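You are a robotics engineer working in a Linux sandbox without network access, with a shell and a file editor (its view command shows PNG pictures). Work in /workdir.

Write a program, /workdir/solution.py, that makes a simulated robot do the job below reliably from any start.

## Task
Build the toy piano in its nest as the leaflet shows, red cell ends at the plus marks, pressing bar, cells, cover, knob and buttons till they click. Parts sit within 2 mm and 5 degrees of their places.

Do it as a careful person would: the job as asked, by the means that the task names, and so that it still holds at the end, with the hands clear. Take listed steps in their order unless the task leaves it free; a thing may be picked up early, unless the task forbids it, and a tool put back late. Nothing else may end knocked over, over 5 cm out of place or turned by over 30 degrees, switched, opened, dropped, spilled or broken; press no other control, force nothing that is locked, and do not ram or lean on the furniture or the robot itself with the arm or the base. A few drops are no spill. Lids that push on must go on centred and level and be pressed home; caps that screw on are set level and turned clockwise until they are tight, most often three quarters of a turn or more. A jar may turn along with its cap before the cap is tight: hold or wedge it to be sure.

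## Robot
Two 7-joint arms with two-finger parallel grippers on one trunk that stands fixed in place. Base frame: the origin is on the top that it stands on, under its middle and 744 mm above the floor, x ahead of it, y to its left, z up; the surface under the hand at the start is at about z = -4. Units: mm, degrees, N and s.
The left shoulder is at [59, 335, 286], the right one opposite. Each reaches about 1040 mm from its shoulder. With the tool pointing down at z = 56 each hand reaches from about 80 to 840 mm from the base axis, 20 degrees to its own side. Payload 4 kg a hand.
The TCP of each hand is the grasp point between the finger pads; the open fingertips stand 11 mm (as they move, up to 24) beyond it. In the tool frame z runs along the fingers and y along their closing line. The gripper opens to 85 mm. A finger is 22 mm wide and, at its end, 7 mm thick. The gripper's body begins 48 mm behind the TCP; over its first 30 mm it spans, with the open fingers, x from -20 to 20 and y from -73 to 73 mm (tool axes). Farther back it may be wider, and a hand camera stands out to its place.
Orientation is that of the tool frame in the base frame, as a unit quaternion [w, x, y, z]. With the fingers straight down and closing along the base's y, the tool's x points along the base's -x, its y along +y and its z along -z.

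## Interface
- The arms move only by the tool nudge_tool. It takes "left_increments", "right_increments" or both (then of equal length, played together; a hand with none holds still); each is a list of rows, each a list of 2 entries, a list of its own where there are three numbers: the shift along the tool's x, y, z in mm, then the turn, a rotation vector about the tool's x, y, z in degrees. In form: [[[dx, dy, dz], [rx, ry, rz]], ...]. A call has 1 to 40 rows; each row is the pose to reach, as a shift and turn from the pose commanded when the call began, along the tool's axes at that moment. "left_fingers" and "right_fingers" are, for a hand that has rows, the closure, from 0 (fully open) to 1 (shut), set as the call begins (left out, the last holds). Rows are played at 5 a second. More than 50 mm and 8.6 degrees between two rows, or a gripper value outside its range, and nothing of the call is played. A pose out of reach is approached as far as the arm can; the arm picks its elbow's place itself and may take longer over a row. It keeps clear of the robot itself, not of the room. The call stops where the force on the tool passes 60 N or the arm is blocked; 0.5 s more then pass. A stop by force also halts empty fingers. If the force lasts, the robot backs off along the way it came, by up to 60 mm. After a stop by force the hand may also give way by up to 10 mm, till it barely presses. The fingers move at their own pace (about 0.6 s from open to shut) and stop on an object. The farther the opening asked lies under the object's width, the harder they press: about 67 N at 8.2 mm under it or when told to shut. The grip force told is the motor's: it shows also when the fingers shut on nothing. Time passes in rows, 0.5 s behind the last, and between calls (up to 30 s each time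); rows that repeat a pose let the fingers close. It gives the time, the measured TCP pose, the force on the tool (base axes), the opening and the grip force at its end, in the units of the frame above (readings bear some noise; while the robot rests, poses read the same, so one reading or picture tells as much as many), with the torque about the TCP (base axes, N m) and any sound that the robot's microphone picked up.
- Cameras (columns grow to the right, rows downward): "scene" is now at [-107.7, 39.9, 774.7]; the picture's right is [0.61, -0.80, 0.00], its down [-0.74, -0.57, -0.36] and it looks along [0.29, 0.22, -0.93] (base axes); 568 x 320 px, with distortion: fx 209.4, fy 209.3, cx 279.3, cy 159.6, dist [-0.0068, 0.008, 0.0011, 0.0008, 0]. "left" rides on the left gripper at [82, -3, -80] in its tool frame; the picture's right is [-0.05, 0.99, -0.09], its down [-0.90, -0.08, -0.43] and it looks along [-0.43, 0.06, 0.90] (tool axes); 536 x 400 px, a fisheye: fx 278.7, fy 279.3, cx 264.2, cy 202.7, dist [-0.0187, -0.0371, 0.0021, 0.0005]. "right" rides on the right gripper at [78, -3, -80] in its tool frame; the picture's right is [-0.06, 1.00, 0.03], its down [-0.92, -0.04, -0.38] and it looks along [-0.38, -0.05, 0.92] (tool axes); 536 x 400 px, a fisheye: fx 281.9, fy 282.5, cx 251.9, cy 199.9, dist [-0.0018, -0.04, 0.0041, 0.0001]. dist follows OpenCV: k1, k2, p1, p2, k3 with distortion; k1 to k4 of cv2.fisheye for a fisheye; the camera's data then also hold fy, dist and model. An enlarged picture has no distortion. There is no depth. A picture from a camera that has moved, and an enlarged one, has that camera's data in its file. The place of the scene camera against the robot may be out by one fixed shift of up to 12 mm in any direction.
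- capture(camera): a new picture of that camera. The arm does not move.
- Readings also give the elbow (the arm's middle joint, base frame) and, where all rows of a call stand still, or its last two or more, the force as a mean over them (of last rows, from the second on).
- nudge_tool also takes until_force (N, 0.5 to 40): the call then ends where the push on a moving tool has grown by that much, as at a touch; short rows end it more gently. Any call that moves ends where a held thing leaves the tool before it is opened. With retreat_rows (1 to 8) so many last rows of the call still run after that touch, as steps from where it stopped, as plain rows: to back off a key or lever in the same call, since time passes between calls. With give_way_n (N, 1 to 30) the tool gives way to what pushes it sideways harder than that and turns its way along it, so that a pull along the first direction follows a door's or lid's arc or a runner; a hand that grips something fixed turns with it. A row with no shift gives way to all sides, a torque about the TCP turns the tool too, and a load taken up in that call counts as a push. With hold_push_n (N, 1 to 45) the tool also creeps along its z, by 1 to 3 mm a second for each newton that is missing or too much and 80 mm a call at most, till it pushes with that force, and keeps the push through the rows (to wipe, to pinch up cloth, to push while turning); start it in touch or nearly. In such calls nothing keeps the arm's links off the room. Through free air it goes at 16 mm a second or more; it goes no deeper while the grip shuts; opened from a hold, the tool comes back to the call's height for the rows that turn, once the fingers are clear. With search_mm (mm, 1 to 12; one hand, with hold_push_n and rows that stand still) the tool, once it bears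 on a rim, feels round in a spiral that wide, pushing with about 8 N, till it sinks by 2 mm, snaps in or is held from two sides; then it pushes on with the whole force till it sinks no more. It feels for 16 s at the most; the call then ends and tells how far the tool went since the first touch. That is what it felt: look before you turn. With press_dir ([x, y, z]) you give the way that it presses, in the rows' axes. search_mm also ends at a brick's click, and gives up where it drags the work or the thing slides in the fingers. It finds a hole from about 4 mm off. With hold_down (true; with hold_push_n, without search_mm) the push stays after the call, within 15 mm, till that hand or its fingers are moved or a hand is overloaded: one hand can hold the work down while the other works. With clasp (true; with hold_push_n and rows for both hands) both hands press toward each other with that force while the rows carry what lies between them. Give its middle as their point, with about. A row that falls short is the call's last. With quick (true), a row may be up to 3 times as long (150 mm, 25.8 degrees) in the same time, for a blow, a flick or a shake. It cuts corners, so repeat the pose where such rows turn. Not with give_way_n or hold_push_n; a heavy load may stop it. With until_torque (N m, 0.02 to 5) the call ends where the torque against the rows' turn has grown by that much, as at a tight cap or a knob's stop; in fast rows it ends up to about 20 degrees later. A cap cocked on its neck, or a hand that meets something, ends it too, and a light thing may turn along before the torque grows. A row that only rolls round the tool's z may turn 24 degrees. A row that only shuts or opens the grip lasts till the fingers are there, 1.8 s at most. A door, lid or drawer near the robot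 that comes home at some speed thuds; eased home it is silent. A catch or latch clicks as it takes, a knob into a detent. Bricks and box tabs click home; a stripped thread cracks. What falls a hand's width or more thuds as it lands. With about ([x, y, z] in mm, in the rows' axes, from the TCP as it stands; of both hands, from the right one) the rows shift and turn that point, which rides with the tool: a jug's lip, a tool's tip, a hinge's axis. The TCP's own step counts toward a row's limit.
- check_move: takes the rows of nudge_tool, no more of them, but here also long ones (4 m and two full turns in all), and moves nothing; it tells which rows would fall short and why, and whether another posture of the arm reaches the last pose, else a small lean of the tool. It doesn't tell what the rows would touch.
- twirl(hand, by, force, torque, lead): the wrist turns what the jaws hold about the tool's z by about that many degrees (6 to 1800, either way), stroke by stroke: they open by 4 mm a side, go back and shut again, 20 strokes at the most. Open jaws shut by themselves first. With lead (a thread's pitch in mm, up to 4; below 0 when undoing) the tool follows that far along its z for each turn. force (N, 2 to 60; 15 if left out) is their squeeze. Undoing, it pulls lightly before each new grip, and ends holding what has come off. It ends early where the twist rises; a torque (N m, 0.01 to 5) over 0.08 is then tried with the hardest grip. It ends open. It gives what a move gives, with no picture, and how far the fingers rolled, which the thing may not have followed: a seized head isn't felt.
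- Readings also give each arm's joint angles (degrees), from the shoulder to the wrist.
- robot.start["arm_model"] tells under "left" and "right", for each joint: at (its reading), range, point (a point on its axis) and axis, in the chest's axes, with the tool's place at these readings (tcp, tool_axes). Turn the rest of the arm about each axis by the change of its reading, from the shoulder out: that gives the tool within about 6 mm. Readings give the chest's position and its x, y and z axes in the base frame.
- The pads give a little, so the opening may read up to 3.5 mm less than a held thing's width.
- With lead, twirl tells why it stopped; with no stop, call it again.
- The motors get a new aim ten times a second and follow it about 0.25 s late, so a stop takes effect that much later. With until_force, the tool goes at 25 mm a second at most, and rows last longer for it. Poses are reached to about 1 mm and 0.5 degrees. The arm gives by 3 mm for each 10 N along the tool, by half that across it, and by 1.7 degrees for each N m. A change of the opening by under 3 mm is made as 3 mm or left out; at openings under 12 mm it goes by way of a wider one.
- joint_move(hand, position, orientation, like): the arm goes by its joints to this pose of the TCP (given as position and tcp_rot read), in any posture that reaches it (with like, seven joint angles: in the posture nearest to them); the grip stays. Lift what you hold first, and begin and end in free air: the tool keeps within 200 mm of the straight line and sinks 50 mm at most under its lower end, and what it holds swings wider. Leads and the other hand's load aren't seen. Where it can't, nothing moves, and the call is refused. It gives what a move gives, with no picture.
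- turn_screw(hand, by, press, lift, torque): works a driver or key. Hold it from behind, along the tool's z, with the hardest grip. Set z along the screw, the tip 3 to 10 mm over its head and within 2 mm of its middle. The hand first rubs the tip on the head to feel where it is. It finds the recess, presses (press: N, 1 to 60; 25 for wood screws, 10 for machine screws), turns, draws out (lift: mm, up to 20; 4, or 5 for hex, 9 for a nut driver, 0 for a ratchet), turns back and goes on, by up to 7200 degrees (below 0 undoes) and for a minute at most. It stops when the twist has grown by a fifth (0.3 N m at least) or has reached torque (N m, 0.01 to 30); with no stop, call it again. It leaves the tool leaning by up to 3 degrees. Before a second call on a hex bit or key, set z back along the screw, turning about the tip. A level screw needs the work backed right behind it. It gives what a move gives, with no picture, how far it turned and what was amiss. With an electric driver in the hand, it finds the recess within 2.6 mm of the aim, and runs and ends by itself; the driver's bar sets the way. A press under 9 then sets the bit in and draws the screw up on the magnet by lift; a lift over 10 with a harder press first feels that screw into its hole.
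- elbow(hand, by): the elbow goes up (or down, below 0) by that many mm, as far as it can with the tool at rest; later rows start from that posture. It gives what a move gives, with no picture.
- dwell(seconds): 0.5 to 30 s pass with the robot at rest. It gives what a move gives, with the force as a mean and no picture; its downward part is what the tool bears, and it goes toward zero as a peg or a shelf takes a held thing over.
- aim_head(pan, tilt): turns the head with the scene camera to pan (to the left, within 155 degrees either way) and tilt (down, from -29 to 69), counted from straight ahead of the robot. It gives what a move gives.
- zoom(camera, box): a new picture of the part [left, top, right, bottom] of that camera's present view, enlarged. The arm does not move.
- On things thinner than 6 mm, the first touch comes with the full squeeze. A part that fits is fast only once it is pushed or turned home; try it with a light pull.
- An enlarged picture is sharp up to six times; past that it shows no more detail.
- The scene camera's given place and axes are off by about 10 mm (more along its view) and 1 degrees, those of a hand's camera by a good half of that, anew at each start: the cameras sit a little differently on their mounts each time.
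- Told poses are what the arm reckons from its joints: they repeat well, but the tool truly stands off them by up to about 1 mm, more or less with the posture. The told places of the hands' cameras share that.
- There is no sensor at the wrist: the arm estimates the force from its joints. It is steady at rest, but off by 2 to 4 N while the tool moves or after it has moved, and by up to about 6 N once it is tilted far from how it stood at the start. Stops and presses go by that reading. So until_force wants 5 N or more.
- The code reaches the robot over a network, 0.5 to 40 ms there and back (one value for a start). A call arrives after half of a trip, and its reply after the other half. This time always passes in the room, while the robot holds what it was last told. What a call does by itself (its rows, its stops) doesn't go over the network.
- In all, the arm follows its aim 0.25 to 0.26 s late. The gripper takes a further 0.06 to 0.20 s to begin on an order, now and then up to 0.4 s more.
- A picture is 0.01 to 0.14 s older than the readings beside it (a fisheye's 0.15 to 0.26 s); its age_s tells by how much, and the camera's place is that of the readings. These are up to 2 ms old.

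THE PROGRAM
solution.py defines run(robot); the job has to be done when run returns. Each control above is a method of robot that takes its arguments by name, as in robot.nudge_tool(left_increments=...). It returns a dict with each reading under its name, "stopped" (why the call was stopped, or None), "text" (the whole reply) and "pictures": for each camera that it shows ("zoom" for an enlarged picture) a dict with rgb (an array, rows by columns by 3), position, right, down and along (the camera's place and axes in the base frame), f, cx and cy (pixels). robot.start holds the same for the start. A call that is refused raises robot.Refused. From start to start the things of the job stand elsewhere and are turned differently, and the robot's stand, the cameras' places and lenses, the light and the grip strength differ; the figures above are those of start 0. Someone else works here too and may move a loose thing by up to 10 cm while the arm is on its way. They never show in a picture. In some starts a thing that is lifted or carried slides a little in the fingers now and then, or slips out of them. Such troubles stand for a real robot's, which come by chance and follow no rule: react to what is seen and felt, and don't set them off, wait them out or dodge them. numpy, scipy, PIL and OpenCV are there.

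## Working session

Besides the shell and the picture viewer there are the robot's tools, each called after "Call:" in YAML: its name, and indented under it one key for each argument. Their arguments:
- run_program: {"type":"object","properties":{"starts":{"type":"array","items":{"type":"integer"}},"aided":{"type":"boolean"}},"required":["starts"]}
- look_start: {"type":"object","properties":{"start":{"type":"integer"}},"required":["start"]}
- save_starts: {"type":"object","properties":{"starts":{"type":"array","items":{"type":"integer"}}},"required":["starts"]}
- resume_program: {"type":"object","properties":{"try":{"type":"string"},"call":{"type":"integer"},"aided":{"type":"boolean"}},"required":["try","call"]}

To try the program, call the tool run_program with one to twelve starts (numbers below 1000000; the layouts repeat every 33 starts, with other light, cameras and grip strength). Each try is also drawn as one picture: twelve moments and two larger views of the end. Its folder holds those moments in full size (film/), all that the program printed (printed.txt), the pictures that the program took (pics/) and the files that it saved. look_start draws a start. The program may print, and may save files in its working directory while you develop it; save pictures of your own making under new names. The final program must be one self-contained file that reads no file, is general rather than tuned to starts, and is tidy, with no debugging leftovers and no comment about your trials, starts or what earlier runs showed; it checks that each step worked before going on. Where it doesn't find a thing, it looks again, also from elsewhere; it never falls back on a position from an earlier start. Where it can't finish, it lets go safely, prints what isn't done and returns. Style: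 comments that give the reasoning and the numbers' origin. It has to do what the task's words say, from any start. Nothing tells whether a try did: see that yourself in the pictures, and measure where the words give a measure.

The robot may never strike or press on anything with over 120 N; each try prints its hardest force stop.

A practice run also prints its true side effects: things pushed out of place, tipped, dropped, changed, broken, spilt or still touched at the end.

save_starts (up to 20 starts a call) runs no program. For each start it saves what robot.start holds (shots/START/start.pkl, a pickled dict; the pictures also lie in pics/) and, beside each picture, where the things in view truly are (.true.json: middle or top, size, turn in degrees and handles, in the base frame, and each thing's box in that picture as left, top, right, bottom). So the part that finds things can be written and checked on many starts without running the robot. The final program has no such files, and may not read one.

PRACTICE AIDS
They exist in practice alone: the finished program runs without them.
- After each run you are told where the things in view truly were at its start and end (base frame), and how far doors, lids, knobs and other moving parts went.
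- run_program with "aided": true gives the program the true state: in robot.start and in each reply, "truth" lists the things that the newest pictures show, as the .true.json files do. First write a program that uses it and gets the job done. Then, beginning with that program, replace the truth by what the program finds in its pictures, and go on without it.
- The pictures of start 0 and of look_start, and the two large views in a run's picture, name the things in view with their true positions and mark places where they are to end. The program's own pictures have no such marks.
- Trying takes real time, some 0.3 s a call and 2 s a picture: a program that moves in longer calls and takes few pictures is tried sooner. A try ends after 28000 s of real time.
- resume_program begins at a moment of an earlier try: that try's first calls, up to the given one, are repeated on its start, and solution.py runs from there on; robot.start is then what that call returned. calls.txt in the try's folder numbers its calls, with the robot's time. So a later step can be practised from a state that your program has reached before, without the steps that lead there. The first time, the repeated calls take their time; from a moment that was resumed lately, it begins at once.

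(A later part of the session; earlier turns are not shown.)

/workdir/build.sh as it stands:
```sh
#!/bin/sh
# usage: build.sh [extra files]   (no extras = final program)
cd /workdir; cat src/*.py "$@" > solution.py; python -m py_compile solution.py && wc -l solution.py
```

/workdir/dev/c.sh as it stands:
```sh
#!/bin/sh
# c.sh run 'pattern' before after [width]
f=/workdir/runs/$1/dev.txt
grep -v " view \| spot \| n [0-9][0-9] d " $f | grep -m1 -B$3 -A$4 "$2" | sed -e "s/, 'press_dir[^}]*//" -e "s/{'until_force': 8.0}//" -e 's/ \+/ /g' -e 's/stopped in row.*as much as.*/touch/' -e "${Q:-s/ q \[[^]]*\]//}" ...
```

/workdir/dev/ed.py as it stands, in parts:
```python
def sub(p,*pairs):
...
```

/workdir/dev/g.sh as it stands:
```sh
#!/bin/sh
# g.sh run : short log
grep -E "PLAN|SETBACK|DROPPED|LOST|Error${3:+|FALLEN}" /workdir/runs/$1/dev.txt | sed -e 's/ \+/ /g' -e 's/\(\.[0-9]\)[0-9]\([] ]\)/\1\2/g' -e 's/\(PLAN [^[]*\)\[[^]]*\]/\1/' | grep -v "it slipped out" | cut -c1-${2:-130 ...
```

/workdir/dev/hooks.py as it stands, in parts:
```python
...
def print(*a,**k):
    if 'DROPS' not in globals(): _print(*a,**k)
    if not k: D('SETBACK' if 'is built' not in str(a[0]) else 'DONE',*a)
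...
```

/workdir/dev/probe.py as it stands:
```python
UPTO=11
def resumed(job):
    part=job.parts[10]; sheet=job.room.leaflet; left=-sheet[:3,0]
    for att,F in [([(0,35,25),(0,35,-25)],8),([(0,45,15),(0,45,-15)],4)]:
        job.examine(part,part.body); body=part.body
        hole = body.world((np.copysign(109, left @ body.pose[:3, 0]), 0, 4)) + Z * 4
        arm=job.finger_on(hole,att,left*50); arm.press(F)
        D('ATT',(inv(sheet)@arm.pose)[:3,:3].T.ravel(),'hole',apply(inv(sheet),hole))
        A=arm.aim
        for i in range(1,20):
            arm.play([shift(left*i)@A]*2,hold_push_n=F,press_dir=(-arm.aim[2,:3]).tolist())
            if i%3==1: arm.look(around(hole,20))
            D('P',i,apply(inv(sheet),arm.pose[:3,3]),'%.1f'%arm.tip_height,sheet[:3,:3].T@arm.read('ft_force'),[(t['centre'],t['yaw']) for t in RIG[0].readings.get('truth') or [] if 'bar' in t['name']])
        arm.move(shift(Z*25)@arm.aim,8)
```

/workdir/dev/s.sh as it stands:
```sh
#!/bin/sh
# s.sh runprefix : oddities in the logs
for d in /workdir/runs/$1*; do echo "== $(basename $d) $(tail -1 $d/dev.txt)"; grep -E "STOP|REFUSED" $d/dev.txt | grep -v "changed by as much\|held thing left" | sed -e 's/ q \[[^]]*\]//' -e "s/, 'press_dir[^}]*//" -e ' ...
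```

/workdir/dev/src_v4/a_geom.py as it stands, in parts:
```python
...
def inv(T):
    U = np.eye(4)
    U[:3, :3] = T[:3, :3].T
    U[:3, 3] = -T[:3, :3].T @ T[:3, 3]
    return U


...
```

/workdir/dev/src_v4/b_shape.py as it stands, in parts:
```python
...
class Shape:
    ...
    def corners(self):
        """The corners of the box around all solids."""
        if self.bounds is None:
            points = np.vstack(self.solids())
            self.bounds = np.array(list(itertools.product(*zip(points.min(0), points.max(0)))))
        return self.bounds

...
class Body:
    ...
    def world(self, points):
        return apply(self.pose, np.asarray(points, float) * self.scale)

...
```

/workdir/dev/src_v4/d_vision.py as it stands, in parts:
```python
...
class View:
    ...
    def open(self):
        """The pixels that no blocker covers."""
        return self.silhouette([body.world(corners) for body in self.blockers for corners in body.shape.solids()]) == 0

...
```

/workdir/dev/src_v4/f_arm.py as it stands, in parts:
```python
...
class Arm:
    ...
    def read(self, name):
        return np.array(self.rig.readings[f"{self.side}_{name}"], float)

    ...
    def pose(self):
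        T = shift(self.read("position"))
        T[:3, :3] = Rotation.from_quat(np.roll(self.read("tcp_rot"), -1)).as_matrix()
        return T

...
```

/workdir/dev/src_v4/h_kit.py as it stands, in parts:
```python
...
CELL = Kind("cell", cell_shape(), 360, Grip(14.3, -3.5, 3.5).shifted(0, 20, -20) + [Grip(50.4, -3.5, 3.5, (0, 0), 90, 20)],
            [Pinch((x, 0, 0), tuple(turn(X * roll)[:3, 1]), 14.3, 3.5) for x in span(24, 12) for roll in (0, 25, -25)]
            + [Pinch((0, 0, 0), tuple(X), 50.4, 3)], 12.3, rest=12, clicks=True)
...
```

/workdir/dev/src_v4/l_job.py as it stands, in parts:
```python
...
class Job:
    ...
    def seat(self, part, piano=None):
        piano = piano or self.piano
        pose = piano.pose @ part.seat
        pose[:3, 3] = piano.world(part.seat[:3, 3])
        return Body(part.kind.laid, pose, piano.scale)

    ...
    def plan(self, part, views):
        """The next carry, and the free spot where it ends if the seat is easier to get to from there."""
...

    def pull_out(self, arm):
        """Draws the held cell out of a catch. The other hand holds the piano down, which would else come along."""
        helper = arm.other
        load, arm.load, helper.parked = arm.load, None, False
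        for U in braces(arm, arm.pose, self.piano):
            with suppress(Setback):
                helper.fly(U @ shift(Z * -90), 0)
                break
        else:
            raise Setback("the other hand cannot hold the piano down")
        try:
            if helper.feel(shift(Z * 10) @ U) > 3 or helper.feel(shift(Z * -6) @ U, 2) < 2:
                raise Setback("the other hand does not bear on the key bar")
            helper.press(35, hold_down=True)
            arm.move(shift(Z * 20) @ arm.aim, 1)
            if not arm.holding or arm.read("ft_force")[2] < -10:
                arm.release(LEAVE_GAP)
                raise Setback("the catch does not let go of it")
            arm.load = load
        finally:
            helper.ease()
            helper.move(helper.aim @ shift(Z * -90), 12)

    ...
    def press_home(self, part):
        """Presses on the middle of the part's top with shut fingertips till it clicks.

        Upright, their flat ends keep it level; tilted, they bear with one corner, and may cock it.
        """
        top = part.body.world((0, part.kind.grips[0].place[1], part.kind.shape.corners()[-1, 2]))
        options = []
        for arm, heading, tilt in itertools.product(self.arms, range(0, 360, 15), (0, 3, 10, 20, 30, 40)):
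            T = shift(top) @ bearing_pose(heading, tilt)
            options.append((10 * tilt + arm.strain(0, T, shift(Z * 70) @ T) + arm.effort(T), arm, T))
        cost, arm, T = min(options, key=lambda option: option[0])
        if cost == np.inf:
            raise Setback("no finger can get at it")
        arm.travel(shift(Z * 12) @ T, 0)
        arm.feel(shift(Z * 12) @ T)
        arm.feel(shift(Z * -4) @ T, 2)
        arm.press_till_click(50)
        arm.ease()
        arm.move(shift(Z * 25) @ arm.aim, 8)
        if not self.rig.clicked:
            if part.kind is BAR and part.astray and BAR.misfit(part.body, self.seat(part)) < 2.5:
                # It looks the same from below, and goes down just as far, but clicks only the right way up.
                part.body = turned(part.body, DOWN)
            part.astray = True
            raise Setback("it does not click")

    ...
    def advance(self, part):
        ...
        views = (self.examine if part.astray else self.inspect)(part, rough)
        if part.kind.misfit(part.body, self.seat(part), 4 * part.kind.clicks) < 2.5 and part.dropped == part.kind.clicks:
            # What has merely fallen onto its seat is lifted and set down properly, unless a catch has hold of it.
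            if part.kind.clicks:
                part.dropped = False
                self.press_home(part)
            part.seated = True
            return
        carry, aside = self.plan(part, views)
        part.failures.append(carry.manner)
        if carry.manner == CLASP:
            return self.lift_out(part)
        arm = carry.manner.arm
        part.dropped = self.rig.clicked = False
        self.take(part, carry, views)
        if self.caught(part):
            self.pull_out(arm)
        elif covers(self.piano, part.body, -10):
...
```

```bash
cd /workdir && ./build.sh && dev/g.sh 076_start309 | tail -12; dev/s.sh 076
```

```text
2933 solution.py
 680.5 PLAN teal key  tilt 1 left Grip [ 0 -22] 8.1 90 0 34 sp8 loc [-288. -32. -1.] yaw -116 sl -0 lean 1 ('ASIDE', array([285. ,
 735.2 PLAN teal key  tilt 2 right Grip [ 0 -22] 8.1 90 0 0 sp8 loc [306. 14. -6.] yaw 85 sl -0 lean -1 
 792.1 PLAN blue key  tilt 0 left Grip [ 0 -22] 8.1 90 0 0 sp8 loc [-312. 271. -6.] yaw 19 sl -0 lean 0 ('ASIDE', array([285. , 43
 846.3 PLAN blue key  tilt 5 right Grip [ 0 -22] 8.1 90 0 0 sp8 loc [305. 14. -10.] yaw 85 sl -0 lean -3 
 893.3 PLAN purple key  tilt 1 left Grip [ 0 -22] 8.1 270 20 167 sp8 loc [-198. -38. -1.] yaw -27 sl 6 lean -1 
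 957.1 PLAN pink key  tilt 2 left Grip [ 0 -22] 8.1 270 20 52 sp8 loc [-221. -191. -4.] yaw 58 sl 6 lean 0 
1028.9 PLAN key bar  tilt 0 right Grip [28 0] 14 0 20 50 sp8 loc [ 0. 209. 5.] yaw 179 sl 6 lean -0 
1073.7 PLAN key bar  tilt 0 left Pinch [0 0 4] 14 90 0 30 sp8 loc [ 4. 211. 6.] yaw -179 sl -0 lean 0 
1121.3 PLAN key bar  tilt 4 right Grip [28 0] 14 0 0 14 sp8 loc [306. 14. -8.] yaw 175 sl -0 lean -4 
1187.0 PLAN speaker  tilt 18 left Grip [0 0] 39.6 0 13 32 sp8 loc [468. 219. 2.] yaw 84 sl 4 lean 17 
1253.6 PLAN cell 1  tilt 1 right Grip [0 0] 14.3 180 0 4 sp8 loc [302. 115. 1.] yaw 88 sl -0 lean -0 
1313.6 SETBACK All parts are fitted, but these do not look right: cover, purple knob, red button, yellow button, green button.
== 076_start309 1329.2 END cpu 138 views 183
```

```bash
cd /workdir && sed -n '566,590p' runs/075_start309/calls.txt | tr '\n' ';'; echo; sed -n '858,872p' runs/075_start309/calls.txt | tr '\n' ';'; echo; sed -n '36,60p;246,290p' src/f_arm.py; dev/c.sh 076_start309 "PLAN cell 1" 0 40 170 | tail -22
cat > solution.py <<'E'
def run(robot):
    s=robot.start
    print(s['text'][:1500])
    for t in s.get('truth') or []:
        if 'cell' in str(t)[:80]: print(t)
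E
```

```text
566 1093.6 s zoom;567 1095.2 s nudge_tool;568 1097.0 s nudge_tool;569 1098.5 s nudge_tool;570 1103.5 s nudge_tool;571 1107.3 s nudge_tool;572 1108.6 s nudge_tool;573 1108.7 s zoom;574 1108.7 s zoom;575 1110.7 s nudge_tool;576 1110.7 s zoom;577 1110.7 s zoom;578 1112.1 s nudge_tool;579 1114.2 s nudge_tool;580 1115.9 s nudge_tool;581 1117.7 s nudge_tool;582 1119.6 s nudge_tool;583 1121.3 s nudge_tool;584 1123.1 s nudge_tool;585 1125.2 s nudge_tool;586 1126.6 s nudge_tool;587 1127.9 s nudge_tool;588 1129.7 s nudge_tool;589 1129.7 s zoom;590 1135.9 s nudge_tool;
858 1797.7 s nudge_tool;859 1797.7 s zoom;860 1797.8 s zoom;861 1799.1 s nudge_tool;862 1801.3 s nudge_tool;863 1803.0 s nudge_tool;864 1804.8 s nudge_tool;865 1806.5 s nudge_tool;866 1808.2 s nudge_tool;867 1810.0 s nudge_tool;868 1811.9 s nudge_tool;869 1813.2 s nudge_tool;870 1814.6 s nudge_tool;871 1816.3 s nudge_tool;872 1816.3 s zoom;


class Rig:
    """The robot with its newest readings."""

    def __init__(self, robot):
        self.robot = robot
        self.readings = dict(robot.start)
        self.clicked = False

    def call(self, name, **arguments):
        try:
            reply = getattr(self.robot, name)(**arguments)
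        except self.robot.Refused as refusal:
            raise Setback(f"{name} was refused: {refusal}") from None
        self.readings.update(reply)
        self.clicked |= any(sound in str(reply.get("heard")) for sound in ("snap", "click"))
        return reply


@dataclass
class Room:
    """The table's height, the middle of the leaflet's foot, and the robot's own columns (x, y, radius)."""
    table: float
    leaflet: np.ndarray

    # Moves ---------------------------------------------------------------
    def rows(self, poses):
        back = inv(self.aim)
        return {f"{self.side}_increments": [[(back @ T)[:3, 3].tolist(), rotvec(back @ T).tolist()] for T in poses]}

    def play(self, poses, opening=None, **options):
        """Plays these poses as rows.

        Rows count from the pose commanded, which is not told. The joints stick and slip around it
        by up to 0.6 mm at the tool, so it is taken as the mean of the readings since the last long move.
        """
        options.update(self.rows(straight(self.aim, poses[0], 49) + poses[1:]))
        if opening is not None:
            options[f"{self.side}_fingers"] = float(np.clip(1 - opening / WIDE, 0, 1))
        reply = self.rig.call("nudge_tool", **options)
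        distance, angle = gap(self.aim, poses[-1])
        kept = distance < 100 and angle < 10 and self.near(poses[-1], 2) and not reply["stopped"]
        self.aim_readings = min(self.aim_readings + 1, 8) if kept else 1
        self.aim = blend(poses[-1], self.pose, 1 / self.aim_readings)
        if self.load is not None and not self.holding:
            raise Setback("it slipped out of the fingers")
        return reply

    def grip(self, opening):
        self.play([self.aim] * 3, opening)

    def close_on(self, width, squeeze):
        self.grip(max(0.0, width - squeeze) if width > 12 else 0.0)
        # The pads give, so the opening reads up to 3.5 mm low.
        if not (self.read("grip_force") > 5 and max(width - 4.5, 0.6) < self.opening < width + 3):
            raise Setback(f"the fingers closed to {self.opening:.1f} mm with {self.read('grip_force'):.0f} N "
                          f"on a part {width:.1f} mm wide")

    def move(self, T, step=25, opening=None, **options):
        """A straight move. The repeated rows let the arm come to rest before a picture, which is 0.26 s old."""
        return self.play(straight(self.aim, T, step) + [T] * 2, opening, **options)

    def feel(self, T, step=5):
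        """A slow move that ends at a touch; gives how far short it ended."""
        if "out of reach" in self.move(T, step, until_force=8)["text"] and not self.near(T, 3):
            raise Setback(f"the {self.side} hand fell short")
        return gap(self.pose, T)[0]

    def press(self, force, aside=0 * X, **options):
1281.6 c629 r press<press_till_click<insert 6 {'hold_push_n': 15.0} p [282.4, 335.7, 38.7] F [-3.3, -7.3, 13.7] o 14.0 55.4 
1283.3 c630 r press<press_till_click<insert 6 {'hold_push_n': 25.0} p [282.4, 335.6, 38.5] F [-3.5, -8.6, 24.2] o 14.0 54.6 
1285.1 c631 r press<press_till_click<insert 6 {'hold_push_n': 35.0} p [282.2, 336.7, 33.8] F [-4.0, -9.5, 32.5] o 14.0 53.4 
1286.8 c632 r press<press_till_click<insert 6 {'hold_push_n': 45.0} p [282.1, 338.1, 27.1] F [-4.2, -10.2, 44.0] o 14.0 52.2 
1288.5 c633 r press<press_till_click<insert 6 {'hold_push_n': 8.0} p [282.2, 338.2, 27.1] F [-1.1, -3.1, 8.7] o 14.0 51.7 
1290.3 c634 r grip<release<insert 3 p [282.2, 338.1, 27.2] F [0.1, -1.1, 2.1] o 17.2 0.3 
1291.6 c635 r release<insert<advance 4 p [282.8, 336.3, 50.3] F [-0.2, 0.1, -0.4] o 17.2 0.1 
1293.0 c636 r move<check_seat<advance 4 p [282.5, 336.7, 81.5] F [1.0, 0.9, 1.6] o 17.2 0.2 
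1294.7 c637 r grip<check_seat<advance 3 p [282.5, 336.7, 81.3] F [1.0, 0.8, 1.6] o 70.4 0.0 
1294.7 fit#874 check_seat<advance<install [168] sc 0.96 n 381 d [-0.57 0.18 -0.31] [-0.05 -0.02 -0.01] s 0.982
1294.7 fit#875 check_seat<advance<install [168] sc 0.98 n 201 d [1.81 0.19 1.26] [-0. -1.49 0.15] s 0.982
1297.6 c639 r fly<travel<press_home 7 p [282.4, 335.2, 73.0] F [0.5, -1.1, 1.1] o 0.0 57.2 
1299.2 c640 r move<feel<press_home 5 p [282.6, 334.7, 58.5] F [1.5, -2.9, 1.5] o 0.0 57.9 
1301.9 c641 r move<feel<press_home 11 p [282.6, 335.5, 48.2] F [0.0, -2.6, 9.0] o 0.0 61.6 
1303.6 c642 r press<press_till_click<press_home 6 {'hold_push_n': 15.0} p [282.8, 335.7, 48.1] F [-1.3, -6.1, 14.9] o 0.0 61.9 
1305.4 c643 r press<press_till_click<press_home 6 {'hold_push_n': 25.0} p [282.7, 335.5, 48.1] F [-0.3, -8.3, 24.8] o 0.0 61.9 
1307.1 c644 r press<press_till_click<press_home 6 {'hold_push_n': 35.0} p [283.8, 335.2, 44.1] F [-3.0, -11.7, 34.9] o 0.0 61.9 {'heard': 'snap'}
1308.8 c645 r press<press_till_click<press_home 6 {'hold_push_n': 8.0} p [283.8, 335.4, 44.6] F [-1.3, -2.9, 8.2] o 0.0 57.7 
1310.6 c646 r move<press_home<advance 6 p [282.5, 335.8, 65.6] F [0.0, -0.3, -0.7] o 0.0 57.2 
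1313.6 c647 r fly<travel<look_from 11 p [242.0, 242.0, 219.9] F [-1.9, 0.2, 0.4] o 85.2 0.0 
1313.6 fit#877 misplaced<build<run [169] sc 0.79 n 3594 d [-0.44 -0.32 0.15] [ 0. 0. -0.08] s 0.982
1313.6 fit#885 misplaced<build<run [173] sc 0.89 n 103 d [-1.08 0.22 -0.44] [-0.58 -0.33 0.88] s 0.982
```

```bash
cd /workdir && cat solution.py | head; sed -n '/def misfit/,/^$/p' src/h_kit.py; sed -n '/^class Part/,/^def parts_list/p' src/h_kit.py; sed -n 96,112p src/h_kit.py; grep -n "dropped" src/*.py
```

```text
def run(robot):
    s=robot.start
    print(s['text'][:1500])
    for t in s.get('truth') or []:
        if 'cell' in str(t)[:80]: print(t)
    def misfit(self, body, seat, proud=0):
        """How far the body is off that seat, in mm or degrees, leaving out so much height and turns that do not show."""
        off, half = inv(seat.pose) @ body.pose, self.repeat / 2
        off[2, 3] -= np.clip(off[2, 3], 0, proud)
        spin = 0 if self.repeat == ROUND else abs((yaw_of(off) + half) % self.repeat - half)
        return max(np.linalg.norm(off[:3, 3]), tilt_of(off) - 1, spin - 1)

class Part:
    name: str
    kind: Kind
    seat: np.ndarray        # its pose on the base
    colour: str = None
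    hue: float = None       # the middle of the hues in which it is sought
    body: Body = None       # where it was last known to be
    home: np.ndarray = None     # where it was first found
    located: bool = False   # whether it should still be there
    astray: bool = False    # whether it has fallen, and may lie on any face
    dropped: bool = False   # whether no hand has gone for it since it fell
    seated: bool = False
    detours: int = 0        # how often it has been set down on the way
    failures: list = field(default_factory=list)    # the manners of holding it that did not work out
    bumps: list = field(default_factory=list)       # where the fingers met something beside it

    @property
    def looks(self):
        """The same for parts that can stand in for each other."""
        return self.kind.name, self.colour

    def slip_cost(self, tilt):
        """Off a flat surface, only the corners of tilted pads get hold of the board's thin edges."""
        racked = not self.astray or self.home is not None and gap(self.body.pose, self.home)[0] < 8
        return 0 if self.kind is not BOARD or racked or tilt_of(self.body.pose) > 10 else 4 * max(0, 20 - abs(tilt))


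def parts_list(hues, redness):
               (-22, X, 8.1, 2, 4), (-22, Z, 13.75, 3), (-55, X, 25.8, 2), (-55, Z, 14, -3), (-75, X, 25.8, 2))], 14, rest=2)
BAR = Kind("key bar", bar_shape(), 180, Grip(14, 1.5, 8).shifted(28, 56),
           along((4, Y, 14, 3), (4, Z, 8, 1)), 7.5, rest=13.6, clicks=True)
SPEAKER = Kind("speaker", speaker_shape(), ROUND, [Grip(39.6, 6, 12)], all_round(39.6, 12, 0), 6, squeeze=5, drop=3)
CELL = Kind("cell", cell_shape(), 360, Grip(14.3, -3.5, 3.5).shifted(0, 20, -20) + [Grip(50.4, -3.5, 3.5, (0, 0), 90, 20)],
            [Pinch((x, 0, 0), tuple(turn(X * roll)[:3, 1]), 14.3, 3.5) for x in span(24, 12) for roll in (0, 25, -25)]
            + [Pinch((0, 0, 0), tuple(X), 50.4, 3)], 12.3, rest=12, clicks=True)
COVER = Kind("cover", cover_shape(), 360, Grip(8.6, 7.5, 24, (0, 9.3), slack=4).shifted(0, 25, -25),
             [Pinch((0, 9.3, 14), tuple(Y), 8.6, 5)], 8, rest=22.7, clicks=True)
BUTTON = Kind("button", cap_shape(8.95, 12.85, 6.8, 15.7), ROUND, [Grip(17.9, 7, 12.85)],
              all_round(17.9, 14, -0.5), 6, rest=4, clicks=True)
KNOB = Kind("knob", cap_shape(12.45, 13.4, 11.1, 15.2), ROUND, [Grip(24.9, 5, 13.4, slack=3.5)],
            all_round(24.9, 14, 0), 9, rest=4, clicks=True)


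@dataclass(eq=False)
class Part:
src/h_kit.py:122:    dropped: bool = False   # whether no hand has gone for it since it fell
src/l_job.py:231:            part.dropped = True
src/l_job.py:433:        if part.kind.misfit(part.body, self.seat(part), 4 * part.kind.clicks) < 2.5 and part.dropped == part.kind.clicks:
src/l_job.py:436:                part.dropped = False
src/l_job.py:445:        part.dropped = self.rig.clicked = False
src/l_job.py:483:                part.dropped = (last.pose - self.seat(part).pose)[2, 3] > 30
src/l_job.py:499:                part.seated = part.kind.clicks and self.rig.clicked and not part.dropped
```

Call:
resume_program:
  try: "075_start309"
  call: 589
  aided: true

```text
start 309: the program ran to its end; ended at 1130 s after 0 calls; force stops 0; side effects: none; picture: runs/077_start309/film.png
truly, at the start (base frame, mm): contact board middle [360.0, 306.0, 6.0], turned -76.0 degrees; dome strip middle [416.0, 312.0, 8.0], turned -85.0 degrees; red piano key middle [296.0, 616.0, 2.0], turned 104.0 degrees; orange piano key middle [179.0, 689.0, 2.0], turned 92.0 degrees; yellow piano key middle [314.0, 512.0, 2.0], turned -97.0 degrees; green piano key middle [310.0, 684.0, 2.0], turned -73.0 degrees; teal piano key middle [189.0, 577.0, 2.0], turned 159.0 degrees; blue piano key middle [485.0, 626.0, -1.0], turned -66.0 degrees; purple piano key middle [192.0, 488.0, 2.0], turned -111.0 degrees; pink piano key middle [39.0, 497.0, -1.0], turned -27.0 degrees; large speaker middle [500.0, -142.0, 2.0], turned -108.0 degrees; key bar middle [447.0, 312.0, 9.0], turned 94.0 degrees; dry cell middle [372.0, 128.0, -1.0], turned 6.0 degrees; dry cell middle [383.0, 12.0, 5.0], turned 3.0 degrees; dry cell middle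 [388.0, -140.0, 5.0], turned -82.0 degrees; piano cover middle [149.0, -63.0, 15.0], turned 82.0 degrees
truly, at the end (base frame, mm): contact board middle [175.0, 291.0, 5.0], turned -85.0 degrees; dome strip middle [174.0, 291.0, 11.0], turned -85.0 degrees; red piano key middle [194.0, 389.0, 22.0], turned -85.0 degrees; orange piano key middle [196.0, 362.0, 22.0], turned -85.0 degrees; yellow piano key middle [199.0, 335.0, 22.0], turned -85.0 degrees; green piano key middle [201.0, 307.0, 22.0], turned -85.0 degrees; teal piano key middle [203.0, 280.0, 22.0], turned -85.0 degrees; blue piano key middle [206.0, 252.0, 22.0], turned -85.0 degrees; purple piano key middle [208.0, 224.0, 22.0], turned -85.0 degrees; pink piano key middle [210.0, 197.0, 22.0], turned -85.0 degrees; large speaker middle [275.0, 395.0, 9.0], turned -103.0 degrees; key bar middle [245.0, 297.0, 32.0], turned 95.0 degrees; dry cell middle [372.0, 128.0, -1.0], turned 6.0 degrees; dry cell middle [283.0, 336.0, 15.0], turned -85.0 degrees; dry cell middle [388.0, -140.0, 5.0], turned -82.0 degrees; piano cover middle [149.0, -63.0, 15.0], turned 82.0 degrees
4.69 times; it has an f, cx and cy of its own
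{'name': 'dry cell', 'centre': [372.0, 128.0, -1.0], 'size': [50.0, 14.0, 14.0], 'yaw': 6.0, 'tilt': 0, 'foot_top_z': [-8.0, 6.0]}
{'name': 'dry cell', 'centre': [283.0, 336.0, 15.0], 'size': [50.0, 14.0, 14.0], 'yaw': -85.0, 'tilt': 13, 'foot_top_z': [4.0, 26.0]}
{'name': 'dry cell', 'centre': [388.0, -140.0, 5.0], 'size': [50.0, 14.0, 14.0], 'yaw': -82.0, 'tilt': 13, 'foot_top_z': [-4.0, 13.0]}
```

```bash
cd /workdir && cp solution.py dev/probe.py && ./build.sh
```

```text
2933 solution.py
```

```bash
cd /workdir && ls runs/076_start309/*.pkl | tr '\n' ' ' | sed 's/runs.076_start309.//g'; sed -n '/^def run/,$p' dev/hooks.py; grep -n "ck" dev/hooks.py | head; grep "PLAN cell" runs/076_start309/dev.txt | cut -c1-50; sed -n '/^def cell_shape/,/^def /p' src/c_models.py; sed -n '/^def bearing_pose/,/^def /p' src/j_plan.py
```

```text
ck105.pkl ck117.pkl ck155.pkl ck190.pkl ck197.pkl ck223.pkl ck238.pkl ck269.pkl ck292.pkl ck323.pkl ck345.pkl ck378.pkl ck401.pkl ck434.pkl ck469.pkl ck506.pkl ck525.pkl ck546.pkl ck578.pkl ck606.pkl ck76.pkl log.pkl def run(robot):
    t=_tm.process_time()
    try: _run(robot)
    except BaseException: D(_tb.format_exc()); _print(_tb.format_exc().splitlines()[-1])
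    finally:
        _pk.dump(LOG,open('log.pkl','wb')); D('END cpu %.0f'%(_tm.process_time()-t),'views',NV[0])
if 'WATCH' in globals():
    _wrap(Rig,'call',None,lambda r,*a: (t:=[(t['centre'],t['tilt'],t['yaw'],t['foot_top_z']) for t in (RIG[0].robot.capture(camera=WATCH[1]).get('truth') or []) if WATCH[0] in t['name']]) and D('     T',t) if a[1]=='nudge_tool' and len(_who(4).split('fly'))==1 else None)
3:import pickle as _pk, time as _tm, traceback as _tb, sys as _sys
13:                d={k:v for k,v in d.items() if k in('rgb','f','centre','size','pose','blockers','n','who','time')}; d['rgb']=cv2.imencode('.png',o.rgb)[1].tobytes()
26:        f=f.f_back
54:    except Setback as e: D('REFUSED',e); raise
74:class _P(_pk.Pickler):
79:def _ck(job,part):
84:    with open('ck%d.pkl'%job.rig.n,'wb') as f: _P(f).dump(job)
85:    D('TRY ck%d'%job.rig.n,part.name,'astray'*part.astray)
86:_wrap(Job,'advance',_ck)
114:        u=_pk.Unpickler(io.BytesIO(zlib.decompress(base64.b64decode(CK)))); u.persistent_load=lambda k: robot if k=='robot' else globals()[k]
1253.6 PLAN cell 1 [382.97  12.11   4.47] tilt 1 r
def cell_shape():
    """Origin in the middle, the red end toward +x."""
    s = Shape(0.8)
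    s.drum((-25.2, 0, 0), 7.13, 49.2, axis=0)
    s.circle((-25.2, 0, 0), 7.13, -90, 0, axis=0, rounding=0.4)
    s.circle((24, 0, 0), 7.13, 90, 0, axis=0, rounding=0.4)
    s.circle((7.9, 0, 0), 7.13, 0, 0, axis=0)
    return s


def cap_shape(r, shoulder, top_r, height):
def bearing_pose(heading, tilt):
    """The TCP, from the spot on which shut fingertips bear."""
    return hand_pose(heading, tilt) @ shift(min(2 * tilt, 10), 0, -fingertip(0))


def finger_points(opening):
```

```bash
cd /workdir && sed -n '108,130p' dev/hooks.py; sed -n '/^class Body/,/^def /p' src/b_shape.py | head -60
```

```text
                k=max(ks[0],1); del _goal[_cur[0].name]; _play(self,poses[:k]); D('DROPPED',_cur[0].name); return _play(self,poses[k:k+4]+[poses[:k+4][-1]]*2,max(self.opening+8,12.5))
        return _play(self,poses,opening,**o)
    Arm.play=_play2
if 'CK' in globals():
    def run(robot):
        import io,base64,zlib
        u=_pk.Unpickler(io.BytesIO(zlib.decompress(base64.b64decode(CK)))); u.persistent_load=lambda k: robot if k=='robot' else globals()[k]
        job=u.load(); RIG[0]=job.rig; job.rig.readings.update(robot.start); job.table.bare=np.uint8(job.table.bare)
        for p in job.parts:
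            for k,v in Part('',KEY,None).__dict__.items(): p.__dict__.setdefault(k,v)
        if 'FALL' in globals():
            for a in job.arms: a.aim,a.aim_readings,a.load=a.pose,1,None; a.parked=a.pose[2,3]>290 and abs(a.pose[1,3])>600
            p=[p for p in job.parts if p.name==FALL[0]][0]
            p.body=Body(p.kind.laid,flat(*FALL[1:3],job.room.table+20,FALL[3]),job.piano.scale); p.astray=p.located=p.dropped=True
            if p.kind.long:
                b=job.table.sightings[p.looks][0]; p.home=flat(*b.pose[:3,3],yaw_of(b.pose)); job.table.forget(b)
        if 'resumed' in globals(): return resumed(job)
        job.table.unseen,un=job.table.unseen*0,job.table.unseen
        def _once(j,p):
            if un is not None and not hasattr(j,'_u'): j._u=1; j.table.unseen=un
        job.__dict__.pop('_u',None); _wrap(Job,'install',_once); job.build()
_inst=Job.install
def _inst2(self,part):
class Body:
    """A shape at a pose, with its scale and, once fitted, the share of its edge points that were found."""
    shape: Shape
    pose: np.ndarray
    scale: float = 1.0
    score: float = 0.0
    count: int = 0
    pivot: np.ndarray = field(default_factory=lambda: np.eye(4))    # the axes along which a fit moves it
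    hue: float = None

    def local(self, points):
        return apply(inv(self.pose), points) / self.scale

    def world(self, points):
        return apply(self.pose, np.asarray(points, float) * self.scale)

    def carried(self, T):
        return replace(self, pose=T @ self.pose)

    def pose_at(self, x):
        """The pose that a bent body would have if it ran straight on from x."""
        low, mid, high = np.interp((x - 5, x, x + 5), self.shape.spine[:, 0], self.shape.spine[:, 2])
        return (self.pose @ shift(np.array([x, 0, mid]) * self.scale) @ turn(Y * np.degrees(np.arctan2(low - high, 10)))
                @ shift(X * -x * self.scale))

    @property
    def middle(self):
        return self.world(self.shape.corners().mean(0))

    @property
    def size(self):
        return self.shape.size


def apart(a, b):
```

```bash
cd /workdir && grep -n "CLASP" src/*.py | head -4; python - <<'E'
exec(open('/workdir/dev/ed.py').read())
sub('l_job.py','''    def pull_out(self, arm):''','''    def cocked(self, part):
        """Whether it is a cell that lies in its own seat the right way round, but with one end up."""
        off = inv(self.seat(part).pose) @ part.body.pose
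        return part.kind is CELL and np.linalg.norm(off[:3, 3]) < 7 and off[0, 0] > 0.9 and abs(off[1, 0]) < 0.1

    def pull_out(self, arm):''',
'''        """Presses on the middle of the part's top with shut fingertips till it clicks.
''','''        """Presses with shut fingertips on the middle of the part's top, or toward a cell's higher end, till it clicks.
''',
'''        top = part.body.world((0, part.kind.grips[0].place[1], part.kind.shape.corners()[-1, 2]))
''','''        uphill = np.clip(80 * part.body.pose[2, 0], -14, 14) * (part.kind is CELL)
        top = part.body.world((uphill, part.kind.grips[0].place[1], part.kind.shape.corners()[-1, 2]))
''',
'''        carry, aside = self.plan(part, views)
''','''        if self.cocked(part) and part.presses < 2:
            # It may click before it lies level, so it is looked at again afterwards, like one that has fallen there.
            part.presses += 1
            part.dropped = True
            return self.press_home(part)
        carry, aside = self.plan(part, views)
''')
sub('h_kit.py','''    failures: list =''','''    presses: int = 0        # how often it has been pressed to make it lie level
    failures: list =''')
E
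dev/b.sh '
UPTO=13
WATCH=("cell","right")
def resumed(job):
    for a in job.arms: a.aim,a.aim_readings,a.load=a.pose,1,None; a.parked=a.pose[2,3]>290 and abs(a.pose[1,3])>600
    p=job.parts[12]; p.body=job.seat(p); p.astray=p.located=True
    job.install(p); print("seated",p.seated)
    _print([t for t in job.rig.robot.capture(camera="right")["truth"] if "cell" in t["name"]])
' 076_start309 606
```

```text
src/j_plan.py:97:CLASP = Manner(None, None, 0, 0)    # between both hands
src/l_job.py:168:            options.append((cost + 100 * part.failures.count(CLASP), Carry(cost, CLASP, None, None), None))
src/l_job.py:442:        if carry.manner == CLASP:
3101 solution.py
```

Call:
resume_program:
  try: "075_start309"
  call: 589
  aided: true

```text
start 309: the program ran to its end; ended at 1226 s after 43 calls; force stops 0; side effects: none; picture: runs/078_start309/film.png
truly, at the start (base frame, mm): contact board middle [360.0, 306.0, 6.0], turned -76.0 degrees; dome strip middle [416.0, 312.0, 8.0], turned -85.0 degrees; red piano key middle [296.0, 616.0, 2.0], turned 104.0 degrees; orange piano key middle [179.0, 689.0, 2.0], turned 92.0 degrees; yellow piano key middle [314.0, 512.0, 2.0], turned -97.0 degrees; green piano key middle [310.0, 684.0, 2.0], turned -73.0 degrees; teal piano key middle [189.0, 577.0, 2.0], turned 159.0 degrees; blue piano key middle [485.0, 626.0, -1.0], turned -66.0 degrees; purple piano key middle [192.0, 488.0, 2.0], turned -111.0 degrees; pink piano key middle [39.0, 497.0, -1.0], turned -27.0 degrees; large speaker middle [500.0, -142.0, 2.0], turned -108.0 degrees; key bar middle [447.0, 312.0, 9.0], turned 94.0 degrees; dry cell middle [372.0, 128.0, -1.0], turned 6.0 degrees; dry cell middle [383.0,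 12.0, 5.0], turned 3.0 degrees; dry cell middle [388.0, -140.0, 5.0], turned -82.0 degrees; piano cover middle [149.0, -63.0, 15.0], turned 82.0 degrees
truly, at the end (base frame, mm): contact board middle [175.0, 291.0, 5.0], turned -85.0 degrees; dome strip middle [174.0, 291.0, 11.0], turned -85.0 degrees; red piano key middle [194.0, 389.0, 22.0], turned -85.0 degrees; orange piano key middle [196.0, 362.0, 22.0], turned -85.0 degrees; yellow piano key middle [199.0, 335.0, 22.0], turned -85.0 degrees; green piano key middle [201.0, 307.0, 22.0], turned -85.0 degrees; teal piano key middle [203.0, 280.0, 22.0], turned -85.0 degrees; blue piano key middle [205.0, 252.0, 22.0], turned -85.0 degrees; purple piano key middle [208.0, 224.0, 22.0], turned -85.0 degrees; pink piano key middle [210.0, 197.0, 22.0], turned -85.0 degrees; large speaker middle [275.0, 395.0, 9.0], turned -103.0 degrees; key bar middle [245.0, 297.0, 32.0], turned 95.0 degrees; dry cell middle [372.0, 128.0, -1.0], turned 6.0 degrees; dry cell middle [282.0, 336.0, 13.0], turned -85.0 degrees; dry cell middle [388.0, -140.0, 5.0], turned -82.0 degrees; piano cover middle [149.0, -63.0, 15.0], turned 82.0 degrees
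seated True
[{'name': 'dry cell', 'centre': [372.0, 128.0, -1.0], 'size': [50.0, 14.0, 14.0], 'yaw': 6.0, 'tilt': 0, 'foot_top_z': [-8.0, 6.0]}, {'name': 'dry cell', 'centre': [282.0, 336.0, 13.0], 'size': [50.0, 14.0, 14.0], 'yaw': -85.0, 'tilt': 14, 'foot_top_z': [5.0, 22.0]}, {'name': 'dry cell', 'centre': [388.0, -140.0, 5.0], 'size': [50.0, 14.0, 14.0], 'yaw': -82.0, 'tilt': 13, 'foot_top_z': [-4.0, 13.0]}]
```

```bash
cd /workdir && ./build.sh; grep -E "press|SETBACK|FALLEN|PLAN|TRY| T " runs/078_start309/dev.txt | sed -e "s/, 'press_dir[^}]*//" -e 's/ q \[[^]]*\]//' -e 's/ \+/ /g' -e 's/(\[372[^)]*), //' -e 's/, (\[388[^)]*)//' | cut -c1-170 | head -50
```

```text
2945 solution.py
1129.7 TRY ck606 cell 1 astray
1152.7 FALLEN #4 cell 1 [2, 1, 0] sc 0.85 n 547 [282.14 337.09 15.23] up [-0.13 -0. 0.99] cpu 2 [([283.0, 336.0, 15.0], 13)]
1173.0 T [([283.0, 336.0, 15.0], 13, -85.0, [4.0, 26.0])]
1175.5 T [([283.0, 336.0, 15.0], 14, -85.0, [4.0, 26.0])]
1177.3 c622 nudge r play<press<press_till_click 6 {'hold_push_n': 15.0} p [283.3, 350.5, 48.1] F [-1.8, -8.6, 15.8] o 0.0 57.8 
1177.3 T [([283.0, 336.0, 15.0], 16, -85.0, [4.0, 26.0])]
1179.1 c623 nudge r play<press<press_till_click 6 {'hold_push_n': 25.0} p [282.9, 351.0, 45.0] F [-1.1, -3.1, 22.5] o 0.0 61.4 {'heard': 'snap'}
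1179.1 T [([283.0, 336.0, 13.0], 14, -85.0, [5.0, 22.0])]
1180.8 c624 nudge r play<press<press_till_click 6 {'hold_push_n': 8.0} p [283.0, 351.2, 45.1] F [-0.6, -2.9, 8.0] o 0.0 57.4 
1180.8 T [([283.0, 336.0, 13.0], 14, -85.0, [5.0, 22.0])]
1182.6 c625 nudge r play<move<press_home 6 p [283.0, 350.7, 64.2] F [-1.0, 0.0, -1.2] o 0.0 57.4 
1182.6 T [([282.0, 336.0, 13.0], 14, -85.0, [5.0, 22.0])]
1182.6 TRY ck625 cell 1 astray
1202.2 FALLEN #8 cell 1 [5, 4, 3] sc 0.88 n 486 [281.84 336.9 12.73] up [ 0.01 -0. 1. ] cpu 2 [([282.0, 336.0, 13.0], 14)]
1221.7 T [([282.0, 336.0, 13.0], 14, -85.0, [5.0, 22.0])]
1224.3 T [([283.0, 336.0, 13.0], 14, -85.0, [5.0, 22.0])]
1226.1 c639 nudge r play<move<press_home 6 p [282.4, 335.5, 65.4] F [-0.5, 0.2, 0.0] o 0.0 57.1 
1226.1 T [([282.0, 336.0, 13.0], 14, -85.0, [5.0, 22.0])]
1226.1 SETBACK seated True
```

```bash
cd /workdir && ./build.sh && grep -c "UPTO\|_wrap" solution.py; cp solution.py dev/final_v3.py; rm -rf dev/src_v5; cp -r src dev/src_v5; df -h /workdir | tail -1
```

```text
2945 solution.py
0
/dev/vda        252G   21G   61G  25% /
```

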